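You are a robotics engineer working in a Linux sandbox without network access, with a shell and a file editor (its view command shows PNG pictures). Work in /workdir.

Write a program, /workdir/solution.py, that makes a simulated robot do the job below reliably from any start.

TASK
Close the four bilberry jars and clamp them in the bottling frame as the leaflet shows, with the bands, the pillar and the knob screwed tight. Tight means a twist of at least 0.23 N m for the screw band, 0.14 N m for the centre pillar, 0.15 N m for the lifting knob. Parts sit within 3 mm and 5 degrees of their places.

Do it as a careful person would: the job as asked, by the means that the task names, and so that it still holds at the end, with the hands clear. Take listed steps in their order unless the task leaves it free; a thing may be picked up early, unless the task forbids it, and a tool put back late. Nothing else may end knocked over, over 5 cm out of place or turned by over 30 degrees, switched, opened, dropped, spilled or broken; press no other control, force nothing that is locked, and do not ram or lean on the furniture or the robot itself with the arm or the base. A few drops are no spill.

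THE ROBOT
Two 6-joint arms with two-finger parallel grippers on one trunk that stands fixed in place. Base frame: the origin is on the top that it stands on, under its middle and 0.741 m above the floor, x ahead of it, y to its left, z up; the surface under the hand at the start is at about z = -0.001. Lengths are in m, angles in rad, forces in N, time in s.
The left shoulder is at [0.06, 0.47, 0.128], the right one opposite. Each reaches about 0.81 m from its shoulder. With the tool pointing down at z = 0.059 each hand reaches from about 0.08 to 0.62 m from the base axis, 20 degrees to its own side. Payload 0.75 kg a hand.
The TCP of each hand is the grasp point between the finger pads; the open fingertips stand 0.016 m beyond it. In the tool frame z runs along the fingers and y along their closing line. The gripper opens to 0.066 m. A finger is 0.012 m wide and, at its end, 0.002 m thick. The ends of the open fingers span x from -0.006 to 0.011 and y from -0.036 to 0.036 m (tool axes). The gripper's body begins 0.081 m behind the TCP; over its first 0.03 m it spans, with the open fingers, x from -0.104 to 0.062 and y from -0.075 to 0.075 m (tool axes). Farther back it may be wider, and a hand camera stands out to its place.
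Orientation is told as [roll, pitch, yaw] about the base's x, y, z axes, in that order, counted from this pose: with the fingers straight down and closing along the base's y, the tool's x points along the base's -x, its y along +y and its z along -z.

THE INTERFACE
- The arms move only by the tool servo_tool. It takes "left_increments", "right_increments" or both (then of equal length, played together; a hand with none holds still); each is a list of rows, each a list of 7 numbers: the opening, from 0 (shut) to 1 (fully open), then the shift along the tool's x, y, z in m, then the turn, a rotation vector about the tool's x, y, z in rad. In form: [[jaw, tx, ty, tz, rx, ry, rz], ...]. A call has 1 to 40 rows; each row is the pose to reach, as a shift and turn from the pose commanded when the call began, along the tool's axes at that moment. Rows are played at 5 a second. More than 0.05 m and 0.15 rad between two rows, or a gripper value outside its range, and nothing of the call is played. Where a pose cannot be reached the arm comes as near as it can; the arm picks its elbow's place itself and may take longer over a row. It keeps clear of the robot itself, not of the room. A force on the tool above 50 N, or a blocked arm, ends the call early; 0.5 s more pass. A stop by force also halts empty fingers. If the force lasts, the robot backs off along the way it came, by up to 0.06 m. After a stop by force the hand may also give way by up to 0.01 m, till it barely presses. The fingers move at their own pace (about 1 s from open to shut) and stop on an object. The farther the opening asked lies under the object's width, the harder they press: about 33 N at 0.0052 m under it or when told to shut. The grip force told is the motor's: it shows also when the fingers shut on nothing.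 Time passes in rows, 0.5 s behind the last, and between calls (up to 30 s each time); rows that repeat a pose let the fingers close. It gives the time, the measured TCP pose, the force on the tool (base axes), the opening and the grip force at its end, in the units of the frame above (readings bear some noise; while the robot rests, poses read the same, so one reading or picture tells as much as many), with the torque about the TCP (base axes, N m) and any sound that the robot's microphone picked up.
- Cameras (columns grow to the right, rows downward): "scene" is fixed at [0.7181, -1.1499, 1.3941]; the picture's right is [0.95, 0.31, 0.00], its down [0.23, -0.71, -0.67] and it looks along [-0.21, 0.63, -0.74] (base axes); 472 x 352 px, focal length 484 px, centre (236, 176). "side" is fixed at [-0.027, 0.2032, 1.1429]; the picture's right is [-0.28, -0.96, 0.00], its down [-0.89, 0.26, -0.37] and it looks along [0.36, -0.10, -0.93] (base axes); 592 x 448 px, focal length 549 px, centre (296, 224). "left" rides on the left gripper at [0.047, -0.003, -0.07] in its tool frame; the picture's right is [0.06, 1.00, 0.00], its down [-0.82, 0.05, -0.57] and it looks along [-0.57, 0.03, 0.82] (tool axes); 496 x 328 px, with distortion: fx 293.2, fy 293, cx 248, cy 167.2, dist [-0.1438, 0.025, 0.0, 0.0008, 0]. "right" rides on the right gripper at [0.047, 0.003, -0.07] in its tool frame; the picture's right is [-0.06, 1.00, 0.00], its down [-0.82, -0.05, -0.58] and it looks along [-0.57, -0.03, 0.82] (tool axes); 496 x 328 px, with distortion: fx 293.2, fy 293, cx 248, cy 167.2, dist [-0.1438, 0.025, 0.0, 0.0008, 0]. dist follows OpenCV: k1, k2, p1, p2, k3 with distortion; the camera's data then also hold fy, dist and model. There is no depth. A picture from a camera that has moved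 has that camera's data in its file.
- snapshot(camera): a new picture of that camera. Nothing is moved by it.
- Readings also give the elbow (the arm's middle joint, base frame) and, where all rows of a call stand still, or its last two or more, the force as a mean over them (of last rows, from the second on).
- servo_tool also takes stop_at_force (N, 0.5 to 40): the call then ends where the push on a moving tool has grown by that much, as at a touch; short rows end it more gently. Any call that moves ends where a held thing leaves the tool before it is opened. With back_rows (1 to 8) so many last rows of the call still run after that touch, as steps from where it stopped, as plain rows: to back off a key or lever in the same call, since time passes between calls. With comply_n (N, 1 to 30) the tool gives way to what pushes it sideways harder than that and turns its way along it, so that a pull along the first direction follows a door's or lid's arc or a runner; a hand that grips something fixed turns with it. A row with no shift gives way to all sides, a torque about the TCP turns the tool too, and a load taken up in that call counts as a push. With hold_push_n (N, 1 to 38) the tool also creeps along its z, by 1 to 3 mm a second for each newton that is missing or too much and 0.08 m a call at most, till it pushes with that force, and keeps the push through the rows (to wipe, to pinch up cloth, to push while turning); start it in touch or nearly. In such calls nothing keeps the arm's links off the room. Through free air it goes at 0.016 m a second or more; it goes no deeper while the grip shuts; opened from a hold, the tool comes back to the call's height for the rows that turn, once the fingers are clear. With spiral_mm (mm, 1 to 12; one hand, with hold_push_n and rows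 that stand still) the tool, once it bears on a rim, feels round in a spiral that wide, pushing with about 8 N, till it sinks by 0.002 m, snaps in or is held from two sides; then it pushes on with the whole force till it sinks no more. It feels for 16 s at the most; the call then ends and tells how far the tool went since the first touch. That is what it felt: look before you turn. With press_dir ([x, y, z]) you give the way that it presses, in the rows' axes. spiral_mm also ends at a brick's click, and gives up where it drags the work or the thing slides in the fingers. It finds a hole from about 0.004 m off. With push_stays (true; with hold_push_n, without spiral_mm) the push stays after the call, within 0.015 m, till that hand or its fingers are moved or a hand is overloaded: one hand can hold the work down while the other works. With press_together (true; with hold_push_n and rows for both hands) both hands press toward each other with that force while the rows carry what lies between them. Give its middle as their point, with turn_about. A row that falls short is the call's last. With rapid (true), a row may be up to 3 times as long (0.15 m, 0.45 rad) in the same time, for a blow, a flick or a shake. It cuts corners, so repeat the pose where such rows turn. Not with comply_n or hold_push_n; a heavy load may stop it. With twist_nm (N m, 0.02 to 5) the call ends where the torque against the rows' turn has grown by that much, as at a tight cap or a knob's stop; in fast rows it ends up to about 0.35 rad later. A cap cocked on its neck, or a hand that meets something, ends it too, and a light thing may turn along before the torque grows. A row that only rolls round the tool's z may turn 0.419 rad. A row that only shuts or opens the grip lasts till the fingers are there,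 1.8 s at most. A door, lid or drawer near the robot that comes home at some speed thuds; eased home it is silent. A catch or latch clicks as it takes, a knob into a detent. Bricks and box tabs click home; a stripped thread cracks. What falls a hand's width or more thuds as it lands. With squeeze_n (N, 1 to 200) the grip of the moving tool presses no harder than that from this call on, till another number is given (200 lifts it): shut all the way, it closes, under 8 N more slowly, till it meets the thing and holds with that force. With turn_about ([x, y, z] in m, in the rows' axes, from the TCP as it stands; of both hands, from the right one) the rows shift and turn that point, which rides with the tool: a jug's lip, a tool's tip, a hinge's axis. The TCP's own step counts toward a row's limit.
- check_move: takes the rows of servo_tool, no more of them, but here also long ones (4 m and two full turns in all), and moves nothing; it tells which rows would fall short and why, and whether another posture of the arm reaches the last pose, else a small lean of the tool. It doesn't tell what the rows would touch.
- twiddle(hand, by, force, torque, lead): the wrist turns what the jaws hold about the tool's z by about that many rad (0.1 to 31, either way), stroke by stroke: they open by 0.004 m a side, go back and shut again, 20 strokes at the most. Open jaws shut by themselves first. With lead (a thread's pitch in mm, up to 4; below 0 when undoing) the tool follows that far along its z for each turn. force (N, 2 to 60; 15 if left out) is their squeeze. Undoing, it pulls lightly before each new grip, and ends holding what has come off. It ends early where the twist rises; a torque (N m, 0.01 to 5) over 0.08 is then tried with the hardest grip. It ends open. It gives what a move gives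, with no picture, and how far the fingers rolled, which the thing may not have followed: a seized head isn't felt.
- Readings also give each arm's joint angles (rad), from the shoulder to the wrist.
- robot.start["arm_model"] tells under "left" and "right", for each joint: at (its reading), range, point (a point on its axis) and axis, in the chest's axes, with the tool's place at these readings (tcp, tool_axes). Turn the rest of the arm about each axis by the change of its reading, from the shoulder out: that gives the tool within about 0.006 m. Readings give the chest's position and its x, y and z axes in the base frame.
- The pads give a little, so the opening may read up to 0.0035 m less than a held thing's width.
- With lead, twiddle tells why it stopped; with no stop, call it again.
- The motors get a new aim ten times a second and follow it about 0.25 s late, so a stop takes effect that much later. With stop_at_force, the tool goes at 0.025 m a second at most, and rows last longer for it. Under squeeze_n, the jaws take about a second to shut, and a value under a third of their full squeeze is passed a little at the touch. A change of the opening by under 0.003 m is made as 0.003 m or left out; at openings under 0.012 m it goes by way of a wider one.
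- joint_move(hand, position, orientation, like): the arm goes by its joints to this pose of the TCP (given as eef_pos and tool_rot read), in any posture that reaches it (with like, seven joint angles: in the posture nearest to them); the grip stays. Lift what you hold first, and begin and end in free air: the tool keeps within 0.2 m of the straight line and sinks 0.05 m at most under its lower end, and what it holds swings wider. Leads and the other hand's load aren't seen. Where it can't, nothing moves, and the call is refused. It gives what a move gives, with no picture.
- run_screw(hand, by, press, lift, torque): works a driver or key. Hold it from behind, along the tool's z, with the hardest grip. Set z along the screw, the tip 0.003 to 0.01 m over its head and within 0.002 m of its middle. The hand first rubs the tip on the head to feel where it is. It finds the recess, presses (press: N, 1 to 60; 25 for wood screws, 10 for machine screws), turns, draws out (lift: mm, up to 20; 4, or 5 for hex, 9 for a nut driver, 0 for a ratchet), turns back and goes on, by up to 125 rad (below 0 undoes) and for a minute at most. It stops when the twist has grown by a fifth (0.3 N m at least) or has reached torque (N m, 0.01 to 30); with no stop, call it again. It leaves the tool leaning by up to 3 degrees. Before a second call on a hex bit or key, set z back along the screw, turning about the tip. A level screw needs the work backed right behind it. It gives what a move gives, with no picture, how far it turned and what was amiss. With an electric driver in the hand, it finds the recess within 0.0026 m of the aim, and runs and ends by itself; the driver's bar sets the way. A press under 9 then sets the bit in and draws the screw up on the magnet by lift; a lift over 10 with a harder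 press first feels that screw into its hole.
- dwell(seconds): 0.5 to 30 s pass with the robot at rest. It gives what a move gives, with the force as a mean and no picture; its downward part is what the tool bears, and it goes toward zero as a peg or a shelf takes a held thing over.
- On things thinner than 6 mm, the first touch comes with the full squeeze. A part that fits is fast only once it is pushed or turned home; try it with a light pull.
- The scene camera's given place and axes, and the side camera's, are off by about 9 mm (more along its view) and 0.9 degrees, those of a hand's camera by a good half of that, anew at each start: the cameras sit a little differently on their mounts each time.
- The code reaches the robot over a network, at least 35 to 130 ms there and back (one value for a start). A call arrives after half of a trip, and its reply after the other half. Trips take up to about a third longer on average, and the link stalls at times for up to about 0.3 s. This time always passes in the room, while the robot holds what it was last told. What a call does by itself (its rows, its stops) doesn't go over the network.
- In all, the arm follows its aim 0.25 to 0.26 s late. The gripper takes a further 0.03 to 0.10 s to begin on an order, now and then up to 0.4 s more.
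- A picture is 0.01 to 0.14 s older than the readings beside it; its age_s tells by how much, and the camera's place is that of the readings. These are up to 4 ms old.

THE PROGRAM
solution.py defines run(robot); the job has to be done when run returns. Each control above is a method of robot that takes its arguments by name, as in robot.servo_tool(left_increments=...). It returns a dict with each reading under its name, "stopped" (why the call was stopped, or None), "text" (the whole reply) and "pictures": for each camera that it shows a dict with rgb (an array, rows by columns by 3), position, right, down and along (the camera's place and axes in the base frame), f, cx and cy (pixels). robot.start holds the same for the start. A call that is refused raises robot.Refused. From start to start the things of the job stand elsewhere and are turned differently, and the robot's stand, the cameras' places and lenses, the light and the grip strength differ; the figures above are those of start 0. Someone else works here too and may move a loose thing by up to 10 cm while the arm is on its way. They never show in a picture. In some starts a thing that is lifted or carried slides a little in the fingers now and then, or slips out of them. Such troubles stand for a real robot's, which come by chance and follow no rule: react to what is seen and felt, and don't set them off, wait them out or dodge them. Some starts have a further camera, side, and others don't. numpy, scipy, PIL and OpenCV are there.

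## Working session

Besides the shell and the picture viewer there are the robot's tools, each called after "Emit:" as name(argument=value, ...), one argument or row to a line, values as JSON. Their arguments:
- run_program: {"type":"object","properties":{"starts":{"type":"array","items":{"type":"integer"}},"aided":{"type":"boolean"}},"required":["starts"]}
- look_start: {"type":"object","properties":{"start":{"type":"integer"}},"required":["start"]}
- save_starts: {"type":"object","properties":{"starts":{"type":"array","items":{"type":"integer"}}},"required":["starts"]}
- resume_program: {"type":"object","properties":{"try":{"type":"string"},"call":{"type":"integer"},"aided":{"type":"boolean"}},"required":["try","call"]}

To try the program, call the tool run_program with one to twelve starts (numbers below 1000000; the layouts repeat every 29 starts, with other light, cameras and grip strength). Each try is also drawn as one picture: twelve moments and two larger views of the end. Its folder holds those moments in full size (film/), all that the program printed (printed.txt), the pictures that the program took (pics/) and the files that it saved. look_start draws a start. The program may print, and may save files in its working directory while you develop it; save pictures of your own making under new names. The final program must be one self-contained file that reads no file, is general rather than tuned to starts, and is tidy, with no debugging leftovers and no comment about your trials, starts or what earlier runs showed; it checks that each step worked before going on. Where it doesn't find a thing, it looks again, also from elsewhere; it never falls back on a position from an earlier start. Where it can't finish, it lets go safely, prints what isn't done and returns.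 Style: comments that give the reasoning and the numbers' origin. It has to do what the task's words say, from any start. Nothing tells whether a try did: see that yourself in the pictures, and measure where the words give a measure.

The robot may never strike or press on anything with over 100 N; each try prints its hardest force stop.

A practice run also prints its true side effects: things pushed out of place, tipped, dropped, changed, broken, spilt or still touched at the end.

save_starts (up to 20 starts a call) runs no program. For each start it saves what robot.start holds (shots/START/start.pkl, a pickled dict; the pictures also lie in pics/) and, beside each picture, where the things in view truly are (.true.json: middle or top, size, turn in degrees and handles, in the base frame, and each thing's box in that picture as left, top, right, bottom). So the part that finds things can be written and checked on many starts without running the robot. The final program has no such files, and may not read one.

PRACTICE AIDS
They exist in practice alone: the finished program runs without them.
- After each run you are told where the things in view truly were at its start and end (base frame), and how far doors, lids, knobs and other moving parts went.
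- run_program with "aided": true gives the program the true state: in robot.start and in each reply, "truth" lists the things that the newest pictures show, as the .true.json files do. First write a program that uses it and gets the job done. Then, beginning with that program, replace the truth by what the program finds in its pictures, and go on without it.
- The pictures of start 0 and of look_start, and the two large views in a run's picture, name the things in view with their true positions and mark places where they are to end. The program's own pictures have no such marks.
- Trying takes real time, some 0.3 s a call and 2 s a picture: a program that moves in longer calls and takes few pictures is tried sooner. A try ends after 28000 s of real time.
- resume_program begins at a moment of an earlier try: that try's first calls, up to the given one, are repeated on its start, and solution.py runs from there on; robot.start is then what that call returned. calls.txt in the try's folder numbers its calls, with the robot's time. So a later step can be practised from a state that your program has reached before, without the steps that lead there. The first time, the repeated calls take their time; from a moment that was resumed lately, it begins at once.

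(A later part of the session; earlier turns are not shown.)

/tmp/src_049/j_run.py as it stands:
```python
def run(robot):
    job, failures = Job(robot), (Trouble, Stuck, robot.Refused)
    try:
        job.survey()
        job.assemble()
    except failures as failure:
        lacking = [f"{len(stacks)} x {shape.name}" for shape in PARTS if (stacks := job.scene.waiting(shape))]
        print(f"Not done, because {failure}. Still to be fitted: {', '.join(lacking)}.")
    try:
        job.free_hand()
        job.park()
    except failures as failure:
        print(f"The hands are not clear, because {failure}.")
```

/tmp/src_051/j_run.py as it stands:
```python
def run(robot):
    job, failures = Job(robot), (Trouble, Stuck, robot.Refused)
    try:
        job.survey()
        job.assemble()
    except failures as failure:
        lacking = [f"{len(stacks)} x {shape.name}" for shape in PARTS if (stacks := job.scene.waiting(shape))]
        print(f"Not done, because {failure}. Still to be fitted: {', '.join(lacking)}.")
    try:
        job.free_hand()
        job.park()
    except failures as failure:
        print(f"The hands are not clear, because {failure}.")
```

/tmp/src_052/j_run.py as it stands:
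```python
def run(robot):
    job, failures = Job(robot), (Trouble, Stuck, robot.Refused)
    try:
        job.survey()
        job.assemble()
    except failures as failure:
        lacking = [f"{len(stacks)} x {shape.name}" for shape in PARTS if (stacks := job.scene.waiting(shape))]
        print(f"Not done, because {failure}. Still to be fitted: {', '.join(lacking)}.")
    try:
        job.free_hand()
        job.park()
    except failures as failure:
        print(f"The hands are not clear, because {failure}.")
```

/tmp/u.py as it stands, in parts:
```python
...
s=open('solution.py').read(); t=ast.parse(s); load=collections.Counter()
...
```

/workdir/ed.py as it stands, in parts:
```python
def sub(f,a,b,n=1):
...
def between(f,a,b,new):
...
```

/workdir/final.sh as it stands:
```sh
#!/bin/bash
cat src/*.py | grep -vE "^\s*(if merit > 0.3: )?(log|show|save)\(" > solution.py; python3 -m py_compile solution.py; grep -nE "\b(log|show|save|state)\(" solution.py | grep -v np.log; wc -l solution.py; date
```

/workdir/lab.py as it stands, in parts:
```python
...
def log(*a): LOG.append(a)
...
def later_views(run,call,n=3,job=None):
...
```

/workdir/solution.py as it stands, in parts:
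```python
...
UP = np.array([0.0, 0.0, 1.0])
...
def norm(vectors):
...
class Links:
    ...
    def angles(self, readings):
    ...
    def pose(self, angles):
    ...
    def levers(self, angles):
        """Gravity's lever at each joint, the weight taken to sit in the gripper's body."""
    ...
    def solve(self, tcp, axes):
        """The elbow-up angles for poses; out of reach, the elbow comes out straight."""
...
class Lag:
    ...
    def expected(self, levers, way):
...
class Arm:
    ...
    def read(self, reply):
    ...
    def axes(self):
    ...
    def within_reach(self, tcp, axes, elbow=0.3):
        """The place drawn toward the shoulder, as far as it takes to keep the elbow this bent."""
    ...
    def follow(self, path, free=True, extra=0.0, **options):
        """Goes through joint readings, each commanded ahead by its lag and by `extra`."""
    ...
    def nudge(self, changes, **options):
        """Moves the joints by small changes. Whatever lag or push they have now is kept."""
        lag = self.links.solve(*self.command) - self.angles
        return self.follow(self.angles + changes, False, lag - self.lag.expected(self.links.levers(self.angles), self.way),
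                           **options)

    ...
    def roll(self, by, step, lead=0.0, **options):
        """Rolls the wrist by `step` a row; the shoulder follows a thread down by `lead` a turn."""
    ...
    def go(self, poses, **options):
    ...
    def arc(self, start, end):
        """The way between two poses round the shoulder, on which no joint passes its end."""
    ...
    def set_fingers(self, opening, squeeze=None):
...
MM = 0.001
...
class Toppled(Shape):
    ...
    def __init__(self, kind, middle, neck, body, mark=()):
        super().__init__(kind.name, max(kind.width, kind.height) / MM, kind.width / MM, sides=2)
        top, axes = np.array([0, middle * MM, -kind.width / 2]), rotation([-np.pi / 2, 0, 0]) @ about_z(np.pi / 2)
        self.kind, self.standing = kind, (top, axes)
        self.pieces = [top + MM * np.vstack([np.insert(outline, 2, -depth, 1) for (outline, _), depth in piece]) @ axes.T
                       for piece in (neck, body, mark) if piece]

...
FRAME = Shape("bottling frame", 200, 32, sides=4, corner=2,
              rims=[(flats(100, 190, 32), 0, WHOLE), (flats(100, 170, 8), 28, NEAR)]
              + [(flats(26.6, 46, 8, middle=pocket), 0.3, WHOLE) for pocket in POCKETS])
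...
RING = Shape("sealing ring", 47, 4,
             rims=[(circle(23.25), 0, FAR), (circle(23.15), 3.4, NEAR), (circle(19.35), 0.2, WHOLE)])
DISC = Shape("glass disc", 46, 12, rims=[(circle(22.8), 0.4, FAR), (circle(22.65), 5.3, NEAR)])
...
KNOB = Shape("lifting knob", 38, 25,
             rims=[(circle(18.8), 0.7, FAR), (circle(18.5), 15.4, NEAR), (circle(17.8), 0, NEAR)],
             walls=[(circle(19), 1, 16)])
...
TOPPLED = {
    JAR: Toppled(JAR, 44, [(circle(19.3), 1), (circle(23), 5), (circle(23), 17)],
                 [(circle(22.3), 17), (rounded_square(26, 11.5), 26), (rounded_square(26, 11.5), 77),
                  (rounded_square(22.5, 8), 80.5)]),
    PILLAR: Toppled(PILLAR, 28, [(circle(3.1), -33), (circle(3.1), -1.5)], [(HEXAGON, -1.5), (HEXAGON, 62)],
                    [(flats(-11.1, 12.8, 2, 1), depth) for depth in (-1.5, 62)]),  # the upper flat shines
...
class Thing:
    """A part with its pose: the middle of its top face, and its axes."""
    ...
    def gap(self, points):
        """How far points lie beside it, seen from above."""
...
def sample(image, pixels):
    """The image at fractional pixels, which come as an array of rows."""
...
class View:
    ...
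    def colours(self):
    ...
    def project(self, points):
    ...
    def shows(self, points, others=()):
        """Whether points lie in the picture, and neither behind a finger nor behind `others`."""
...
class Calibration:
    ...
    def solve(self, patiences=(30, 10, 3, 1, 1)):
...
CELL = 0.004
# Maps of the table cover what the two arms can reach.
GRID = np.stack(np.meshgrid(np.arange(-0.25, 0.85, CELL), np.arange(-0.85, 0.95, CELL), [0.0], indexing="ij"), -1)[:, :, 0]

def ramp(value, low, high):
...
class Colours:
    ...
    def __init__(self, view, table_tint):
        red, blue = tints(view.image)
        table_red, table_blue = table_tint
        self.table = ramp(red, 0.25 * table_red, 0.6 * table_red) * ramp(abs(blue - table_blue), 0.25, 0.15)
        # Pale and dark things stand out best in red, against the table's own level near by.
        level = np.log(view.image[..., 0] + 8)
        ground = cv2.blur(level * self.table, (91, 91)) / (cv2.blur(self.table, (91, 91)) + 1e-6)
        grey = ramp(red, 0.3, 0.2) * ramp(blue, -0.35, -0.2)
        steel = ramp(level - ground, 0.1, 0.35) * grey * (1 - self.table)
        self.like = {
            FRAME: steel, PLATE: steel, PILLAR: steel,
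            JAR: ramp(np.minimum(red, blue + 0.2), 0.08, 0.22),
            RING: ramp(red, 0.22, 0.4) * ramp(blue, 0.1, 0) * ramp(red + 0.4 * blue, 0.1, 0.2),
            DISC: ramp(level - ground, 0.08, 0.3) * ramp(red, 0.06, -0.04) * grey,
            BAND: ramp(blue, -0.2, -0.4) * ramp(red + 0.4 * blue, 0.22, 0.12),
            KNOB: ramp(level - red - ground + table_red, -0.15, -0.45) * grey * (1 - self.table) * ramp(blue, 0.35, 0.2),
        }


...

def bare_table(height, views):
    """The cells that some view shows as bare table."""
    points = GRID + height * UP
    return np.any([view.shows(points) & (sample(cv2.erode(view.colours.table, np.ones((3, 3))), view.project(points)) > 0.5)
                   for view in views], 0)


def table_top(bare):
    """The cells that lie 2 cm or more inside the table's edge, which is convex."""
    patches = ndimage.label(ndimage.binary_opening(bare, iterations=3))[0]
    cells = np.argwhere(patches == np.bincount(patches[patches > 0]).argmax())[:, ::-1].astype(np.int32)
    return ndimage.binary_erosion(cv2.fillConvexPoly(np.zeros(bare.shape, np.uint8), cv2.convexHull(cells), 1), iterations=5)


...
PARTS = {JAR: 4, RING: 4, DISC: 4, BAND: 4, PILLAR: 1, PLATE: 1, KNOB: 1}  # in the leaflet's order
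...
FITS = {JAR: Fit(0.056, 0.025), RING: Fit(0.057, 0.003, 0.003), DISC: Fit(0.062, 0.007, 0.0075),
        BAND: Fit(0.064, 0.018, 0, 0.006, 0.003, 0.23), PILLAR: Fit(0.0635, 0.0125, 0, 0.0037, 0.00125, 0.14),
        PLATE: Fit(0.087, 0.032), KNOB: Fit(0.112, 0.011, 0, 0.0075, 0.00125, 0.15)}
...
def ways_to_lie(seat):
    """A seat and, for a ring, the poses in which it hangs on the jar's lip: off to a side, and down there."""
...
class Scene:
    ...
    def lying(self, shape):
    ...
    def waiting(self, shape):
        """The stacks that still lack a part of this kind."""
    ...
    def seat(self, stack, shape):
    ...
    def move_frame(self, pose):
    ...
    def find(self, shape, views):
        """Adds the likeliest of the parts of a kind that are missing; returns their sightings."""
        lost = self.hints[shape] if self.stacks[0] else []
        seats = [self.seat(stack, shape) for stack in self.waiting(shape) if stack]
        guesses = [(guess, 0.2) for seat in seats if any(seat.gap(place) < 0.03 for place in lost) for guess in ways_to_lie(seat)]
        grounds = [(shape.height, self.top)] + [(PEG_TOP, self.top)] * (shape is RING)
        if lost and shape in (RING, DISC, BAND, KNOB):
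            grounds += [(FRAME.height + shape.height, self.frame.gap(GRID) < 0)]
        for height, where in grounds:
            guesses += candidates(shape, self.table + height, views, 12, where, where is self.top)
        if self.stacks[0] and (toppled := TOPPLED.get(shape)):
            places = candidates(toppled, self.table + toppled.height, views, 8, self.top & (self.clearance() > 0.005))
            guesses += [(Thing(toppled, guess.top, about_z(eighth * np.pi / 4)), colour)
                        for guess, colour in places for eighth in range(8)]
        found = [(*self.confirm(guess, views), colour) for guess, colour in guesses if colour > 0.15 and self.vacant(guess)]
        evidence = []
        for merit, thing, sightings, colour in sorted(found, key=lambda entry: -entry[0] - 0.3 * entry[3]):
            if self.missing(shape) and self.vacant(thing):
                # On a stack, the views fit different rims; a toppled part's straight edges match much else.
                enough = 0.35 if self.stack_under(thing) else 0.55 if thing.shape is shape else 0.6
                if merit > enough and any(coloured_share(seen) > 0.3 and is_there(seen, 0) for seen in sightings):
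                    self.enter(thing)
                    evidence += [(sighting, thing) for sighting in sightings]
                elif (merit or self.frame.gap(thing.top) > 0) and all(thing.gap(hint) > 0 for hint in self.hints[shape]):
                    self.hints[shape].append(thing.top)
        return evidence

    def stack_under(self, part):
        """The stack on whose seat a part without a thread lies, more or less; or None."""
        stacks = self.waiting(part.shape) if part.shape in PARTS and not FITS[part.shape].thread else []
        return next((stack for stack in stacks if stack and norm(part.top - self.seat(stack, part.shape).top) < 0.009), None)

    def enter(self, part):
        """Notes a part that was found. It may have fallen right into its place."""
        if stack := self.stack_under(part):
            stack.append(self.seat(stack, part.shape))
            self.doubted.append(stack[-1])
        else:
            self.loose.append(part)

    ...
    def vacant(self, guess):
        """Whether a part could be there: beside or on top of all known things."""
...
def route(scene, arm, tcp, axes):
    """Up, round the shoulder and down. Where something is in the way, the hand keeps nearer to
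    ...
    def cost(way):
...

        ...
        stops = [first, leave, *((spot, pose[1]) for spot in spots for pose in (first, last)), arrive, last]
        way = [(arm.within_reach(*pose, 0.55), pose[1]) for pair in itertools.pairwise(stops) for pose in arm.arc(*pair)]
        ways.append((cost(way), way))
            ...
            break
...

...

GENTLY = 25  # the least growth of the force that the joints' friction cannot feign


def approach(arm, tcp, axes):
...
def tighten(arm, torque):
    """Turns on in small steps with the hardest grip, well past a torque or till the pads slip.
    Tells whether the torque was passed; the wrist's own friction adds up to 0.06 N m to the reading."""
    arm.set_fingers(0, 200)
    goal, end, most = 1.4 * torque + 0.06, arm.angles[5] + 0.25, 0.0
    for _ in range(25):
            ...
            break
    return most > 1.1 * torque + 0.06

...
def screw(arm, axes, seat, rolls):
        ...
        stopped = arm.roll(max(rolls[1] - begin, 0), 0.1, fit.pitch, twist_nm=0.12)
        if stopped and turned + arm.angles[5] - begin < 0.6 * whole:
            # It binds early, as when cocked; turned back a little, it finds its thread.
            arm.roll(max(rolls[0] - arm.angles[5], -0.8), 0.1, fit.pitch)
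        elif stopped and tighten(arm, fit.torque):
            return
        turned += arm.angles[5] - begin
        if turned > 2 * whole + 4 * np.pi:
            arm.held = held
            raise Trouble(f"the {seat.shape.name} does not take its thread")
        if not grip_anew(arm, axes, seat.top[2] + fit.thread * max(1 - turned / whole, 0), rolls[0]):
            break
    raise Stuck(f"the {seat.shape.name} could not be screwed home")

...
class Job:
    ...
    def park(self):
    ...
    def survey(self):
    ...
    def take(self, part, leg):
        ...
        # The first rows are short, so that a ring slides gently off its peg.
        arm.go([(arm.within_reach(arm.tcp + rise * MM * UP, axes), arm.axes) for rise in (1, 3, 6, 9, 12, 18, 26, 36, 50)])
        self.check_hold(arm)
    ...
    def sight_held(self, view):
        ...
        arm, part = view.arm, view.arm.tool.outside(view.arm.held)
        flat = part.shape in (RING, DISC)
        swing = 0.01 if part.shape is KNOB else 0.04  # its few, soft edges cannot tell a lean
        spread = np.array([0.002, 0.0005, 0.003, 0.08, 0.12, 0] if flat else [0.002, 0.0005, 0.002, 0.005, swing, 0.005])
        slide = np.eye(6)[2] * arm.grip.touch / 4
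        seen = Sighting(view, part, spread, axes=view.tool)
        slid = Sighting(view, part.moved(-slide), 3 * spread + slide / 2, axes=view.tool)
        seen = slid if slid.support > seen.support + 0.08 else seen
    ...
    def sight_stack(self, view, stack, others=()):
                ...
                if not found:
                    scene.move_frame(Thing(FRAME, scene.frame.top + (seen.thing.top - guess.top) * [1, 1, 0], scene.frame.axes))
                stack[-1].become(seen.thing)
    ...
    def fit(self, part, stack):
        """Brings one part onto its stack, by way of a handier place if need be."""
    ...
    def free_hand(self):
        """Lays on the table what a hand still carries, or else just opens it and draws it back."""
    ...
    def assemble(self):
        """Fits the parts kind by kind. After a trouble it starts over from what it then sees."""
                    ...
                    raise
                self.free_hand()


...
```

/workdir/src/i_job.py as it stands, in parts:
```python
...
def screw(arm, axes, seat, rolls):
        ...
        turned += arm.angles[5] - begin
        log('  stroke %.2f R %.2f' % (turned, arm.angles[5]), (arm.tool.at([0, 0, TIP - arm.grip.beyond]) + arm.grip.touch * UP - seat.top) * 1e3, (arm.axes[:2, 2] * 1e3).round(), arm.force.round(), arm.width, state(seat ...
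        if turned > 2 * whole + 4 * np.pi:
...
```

```bash
cd /workdir && cat > /tmp/e.py <<'E'
from ed import *
sub('b','''        lag = self.links.solve(*self.command) - self.angles
        return self.follow(self.angles + changes, False, lag - self.lag.expected(self.links.levers(self.angles), self.way),
                           **options)''','''        lag = self.links.solve(*self.command) - self.angles
        extra = lag - self.lag.expected(self.links.levers(self.angles), self.way)
        return self.follow(self.angles + changes, False, extra, **options)''')
sub('c','''        self.pieces = [top + MM * np.vstack([np.insert(outline, 2, -depth, 1) for (outline, _), depth in piece]) @ axes.T
                       for piece in (neck, body, mark) if piece]''','''        upright = [np.vstack([np.insert(outline, 2, -depth, 1) for (outline, _), depth in piece])
                   for piece in (neck, body, mark) if piece]
        self.pieces = [top + MM * points @ axes.T for points in upright]''')
sub('f','''GRID = np.stack(np.meshgrid(np.arange(-0.25, 0.85, CELL), np.arange(-0.85, 0.95, CELL), [0.0], indexing="ij"), -1)[:, :, 0]''',
'''GRID = np.dstack(np.meshgrid(np.arange(-0.25, 0.85, CELL), np.arange(-0.85, 0.95, CELL), [0.0], indexing="ij"))''')
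sub('f','''        steel = ramp(level - ground, 0.1, 0.35) * grey * (1 - self.table)
''','''        steel = ramp(level - ground, 0.1, 0.35) * grey * (1 - self.table)
        dark = ramp(level - red - ground + table_red, -0.15, -0.45)
''')
sub('f','KNOB: ramp(level - red - ground + table_red, -0.15, -0.45) * grey','KNOB: dark * grey')
between('f','    points = GRID + height * UP\n    return np.any','def table_top','''    points, bare = GRID + height * UP, np.zeros(GRID.shape[:2], bool)
    for view in views:
        table = cv2.erode(view.colours.table, np.ones((3, 3)))
        bare |= view.shows(points) & (sample(table, view.project(points)) > 0.5)
    return bare


''')
sub('f','''    return ndimage.binary_erosion(cv2.fillConvexPoly(np.zeros(bare.shape, np.uint8), cv2.convexHull(cells), 1), iterations=5)''',
'''    hull = cv2.fillConvexPoly(np.zeros(bare.shape, np.uint8), cv2.convexHull(cells), 1)
    return ndimage.binary_erosion(hull, iterations=5)''')
sub('g','''        guesses = [(guess, 0.2) for seat in seats if any(seat.gap(place) < 0.03 for place in lost) for guess in ways_to_lie(seat)]''',
'''        guesses = [(guess, 0.2) for seat in seats if any(seat.gap(place) < 0.03 for place in lost)
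                   for guess in ways_to_lie(seat)]''')
sub('g','''colour) for guess, colour in guesses if colour > 0.15 and self.vacant(guess)]''','''colour)
                 for guess, colour in guesses if colour > 0.15 and self.vacant(guess)]''')
sub('g','''                elif (merit or self.frame.gap(thing.top) > 0) and all(thing.gap(hint) > 0 for hint in self.hints[shape]):
                    self.hints[shape].append(thing.top)''','''                elif (merit or self.frame.gap(thing.top) > 0) and all(thing.gap(hint) > 0 for hint in hints):
                    hints.append(thing.top)''')
sub('g','''        lost = self.hints[shape] if self.stacks[0] else []''','''        hints = self.hints[shape]
        lost = hints if self.stacks[0] else []''')
between('g','        stacks = self.waiting(part.shape) if part.shape in PARTS','    def enter','''        if part.shape in PARTS and not FITS[part.shape].thread:
            for stack in self.waiting(part.shape):
                if stack and norm(part.top - self.seat(stack, part.shape).top) < 0.009:
                    return stack
        return None

''')
sub('h','''        way = [(arm.within_reach(*pose, 0.55), pose[1]) for pair in itertools.pairwise(stops) for pose in arm.arc(*pair)]''',
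'''        way = [(arm.within_reach(place, tool, 0.55), tool)
               for pair in itertools.pairwise(stops) for place, tool in arm.arc(*pair)]''')
sub('i','''        arm.go([(arm.within_reach(arm.tcp + rise * MM * UP, axes), arm.axes) for rise in (1, 3, 6, 9, 12, 18, 26, 36, 50)])''',
'''        rises = np.array([1, 3, 6, 9, 12, 18, 26, 36, 50]) * MM
        arm.go([(arm.within_reach(arm.tcp + rise * UP, axes), arm.axes) for rise in rises])''')
between('i','        flat = part.shape in (RING, DISC)\n','        slide = np.eye(6)','''        swing = 0.01 if part.shape is KNOB else 0.04  # its few, soft edges cannot tell a lean
        spread = np.array([0.002, 0.0005, 0.002, 0.005, swing, 0.005])
        if part.shape in (RING, DISC):  # too low for the pads to keep them level
            spread = np.array([0.002, 0.0005, 0.003, 0.08, 0.12, 0])
''')
sub('i','''                    scene.move_frame(Thing(FRAME, scene.frame.top + (seen.thing.top - guess.top) * [1, 1, 0], scene.frame.axes))''',
'''                    shift = (seen.thing.top - guess.top) * [1, 1, 0]
                    scene.move_frame(Thing(FRAME, scene.frame.top + shift, scene.frame.axes))''')
sub('i','''    Tells whether the torque was passed; the wrist's own friction adds up to 0.06 N m to the reading."""
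    arm.set_fingers(0, 200)
    goal, end, most = 1.4 * torque + 0.06,''','''    Returns the most that the part has borne for certain."""
    arm.set_fingers(0, 200)
    goal, end, most = 1.4 * torque + WRIST_FRICTION,''')
sub('i','    return most > 1.1 * torque + 0.06','    return most - WRIST_FRICTION')
sub('i',"friction cannot feign\n","friction cannot feign\nWRIST_FRICTION = 0.06  # N m; the most twist that the wrist reads while it rolls freely\n")
between('i','        if stopped and turned + arm.angles[5] - begin < 0.6 * whole:',"        log('  stroke",'''        if stopped and turned + arm.angles[5] - begin < 0.6 * whole:
            # It binds early, as when cocked; turned back a little, it finds its thread.
            log('  BINDS')
            arm.roll(max(rolls[0] - arm.angles[5], -0.8), 0.1, fit.pitch)
            stopped = None
        twist = tighten(arm, fit.torque) if stopped else 0
        turned += arm.angles[5] - begin
        if twist > 1.1 * fit.torque:
            log('  SCREWED', seat.shape.name, turned, twist)
            print(f"The {seat.shape.name} is tight: {twist:.2f} N m after {turned / (2 * np.pi):.1f} turns.")
            return
''')
sub('i','''                    raise
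                self.free_hand()''','''                    raise
                print(f"Trying again, because {trouble}.")
                self.free_hand()''')
open('src/j_run.py','w').write('''def run(robot):
    job = Job(robot)
    try:
        job.survey()
        job.assemble()
    except Exception as failure:  # whatever it is, the hands still have to let go
        lacking = [f"{len(stacks)} x {shape.name}" for shape in PARTS if (stacks := job.scene.waiting(shape))]
        print(f"Not done: {failure}. Still to be fitted: {', '.join(lacking)}.")
    try:
        job.free_hand()
        job.park()
    except (Trouble, robot.Refused) as failure:
        print(f"The hands are not clear: {failure}.")
''')
E
python3 - < /tmp/e.py; ./final.sh; awk 'length>120' solution.py | wc -l; python3 /tmp/u.py; sed -n '/^def tighten/,/^def grip_anew/p;/^def screw/,/^# ---/p' solution.py; cat > /tmp/a.py <<'E'
from lab import *
G=np.stack(np.meshgrid(np.arange(-0.25, 0.85, CELL), np.arange(-0.85, 0.95, CELL), [0.0], indexing="ij"), -1)[:, :, 0]
print(GRID.shape,abs(G-GRID).max())
old={}; exec(''.join(open(f).read() for f in sorted(glob.glob('/tmp/src_052/*.py'))),old)
print(max(abs(a-b).max() for s,t in zip(TOPPLED.values(),old['TOPPLED'].values()) for a,b in zip(s.pieces,t.pieces)))
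job,V=later_views('051_start240',628,3); sc=job.scene
b=bare_table(sc.table,V); print((b!=old['bare_table'](sc.table,V)).sum(),(table_top(b)!=old['table_top'](b)).sum())
sc.find(RING,V); print([(t.top*1e3) for t in sc.lying(RING)])
E
python3 - < /tmp/a.py
```

```text
2110 solution.py
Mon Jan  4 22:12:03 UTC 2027
0
unused run 2098
local edges _eye
def tighten(arm, torque):
    """Turns on in small steps with the hardest grip, well past a torque or till the pads slip.
    Returns the most that the part has borne for certain."""
    arm.set_fingers(0, 200)
    goal, end, most = 1.4 * torque + WRIST_FRICTION, arm.angles[5] + 0.25, 0.0
    for _ in range(25):
        # The wrist gives by about a tenth of a rad for each N m.
        stopped = arm.roll(np.clip(0.1 * (goal + 0.02 - arm.twist), 0.008, 0.03), 0.01)
        most = max(most, arm.twist)
        if stopped or most > goal or arm.angles[5] > end:
            break
    return most - WRIST_FRICTION


def grip_anew(arm, axes, top, first_roll):
def screw(arm, axes, seat, rolls):
    """Screws down the part that the hand has set on its thread, stroke by stroke between two
    rolls of the wrist. It has to come tight at the thread's end, neither before nor never."""
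    fit, held, turned = FITS[seat.shape], arm.held, 0.0
    whole = 2 * np.pi * fit.thread / fit.pitch
    arm.held = None  # whatever happens now, it must not be carried off
    for _ in range(80):
        begin = arm.angles[5]
        arm.poise(sinking=True)
        stopped = arm.roll(max(rolls[1] - begin, 0), 0.1, fit.pitch, twist_nm=0.12)
        if stopped and turned + arm.angles[5] - begin < 0.6 * whole:
            # It binds early, as when cocked; turned back a little, it finds its thread.
            arm.roll(max(rolls[0] - arm.angles[5], -0.8), 0.1, fit.pitch)
            stopped = None
        twist = tighten(arm, fit.torque) if stopped else 0
        turned += arm.angles[5] - begin
        if twist > 1.1 * fit.torque:
            print(f"The {seat.shape.name} is tight: {twist:.2f} N m after {turned / (2 * np.pi):.1f} turns.")
            return
        if turned > 2 * whole + 4 * np.pi:
            arm.held = held
            raise Trouble(f"the {seat.shape.name} does not take its thread")
        if not grip_anew(arm, axes, seat.top[2] + fit.thread * max(1 - turned / whole, 0), rolls[0]):
            break
    raise Stuck(f"the {seat.shape.name} could not be screwed home")


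# ----------------------------------------------------------------------------------------
(275, 450, 3) 0.0
0.0
0 0
[array([382.45, 145.55,  79.16])]
```

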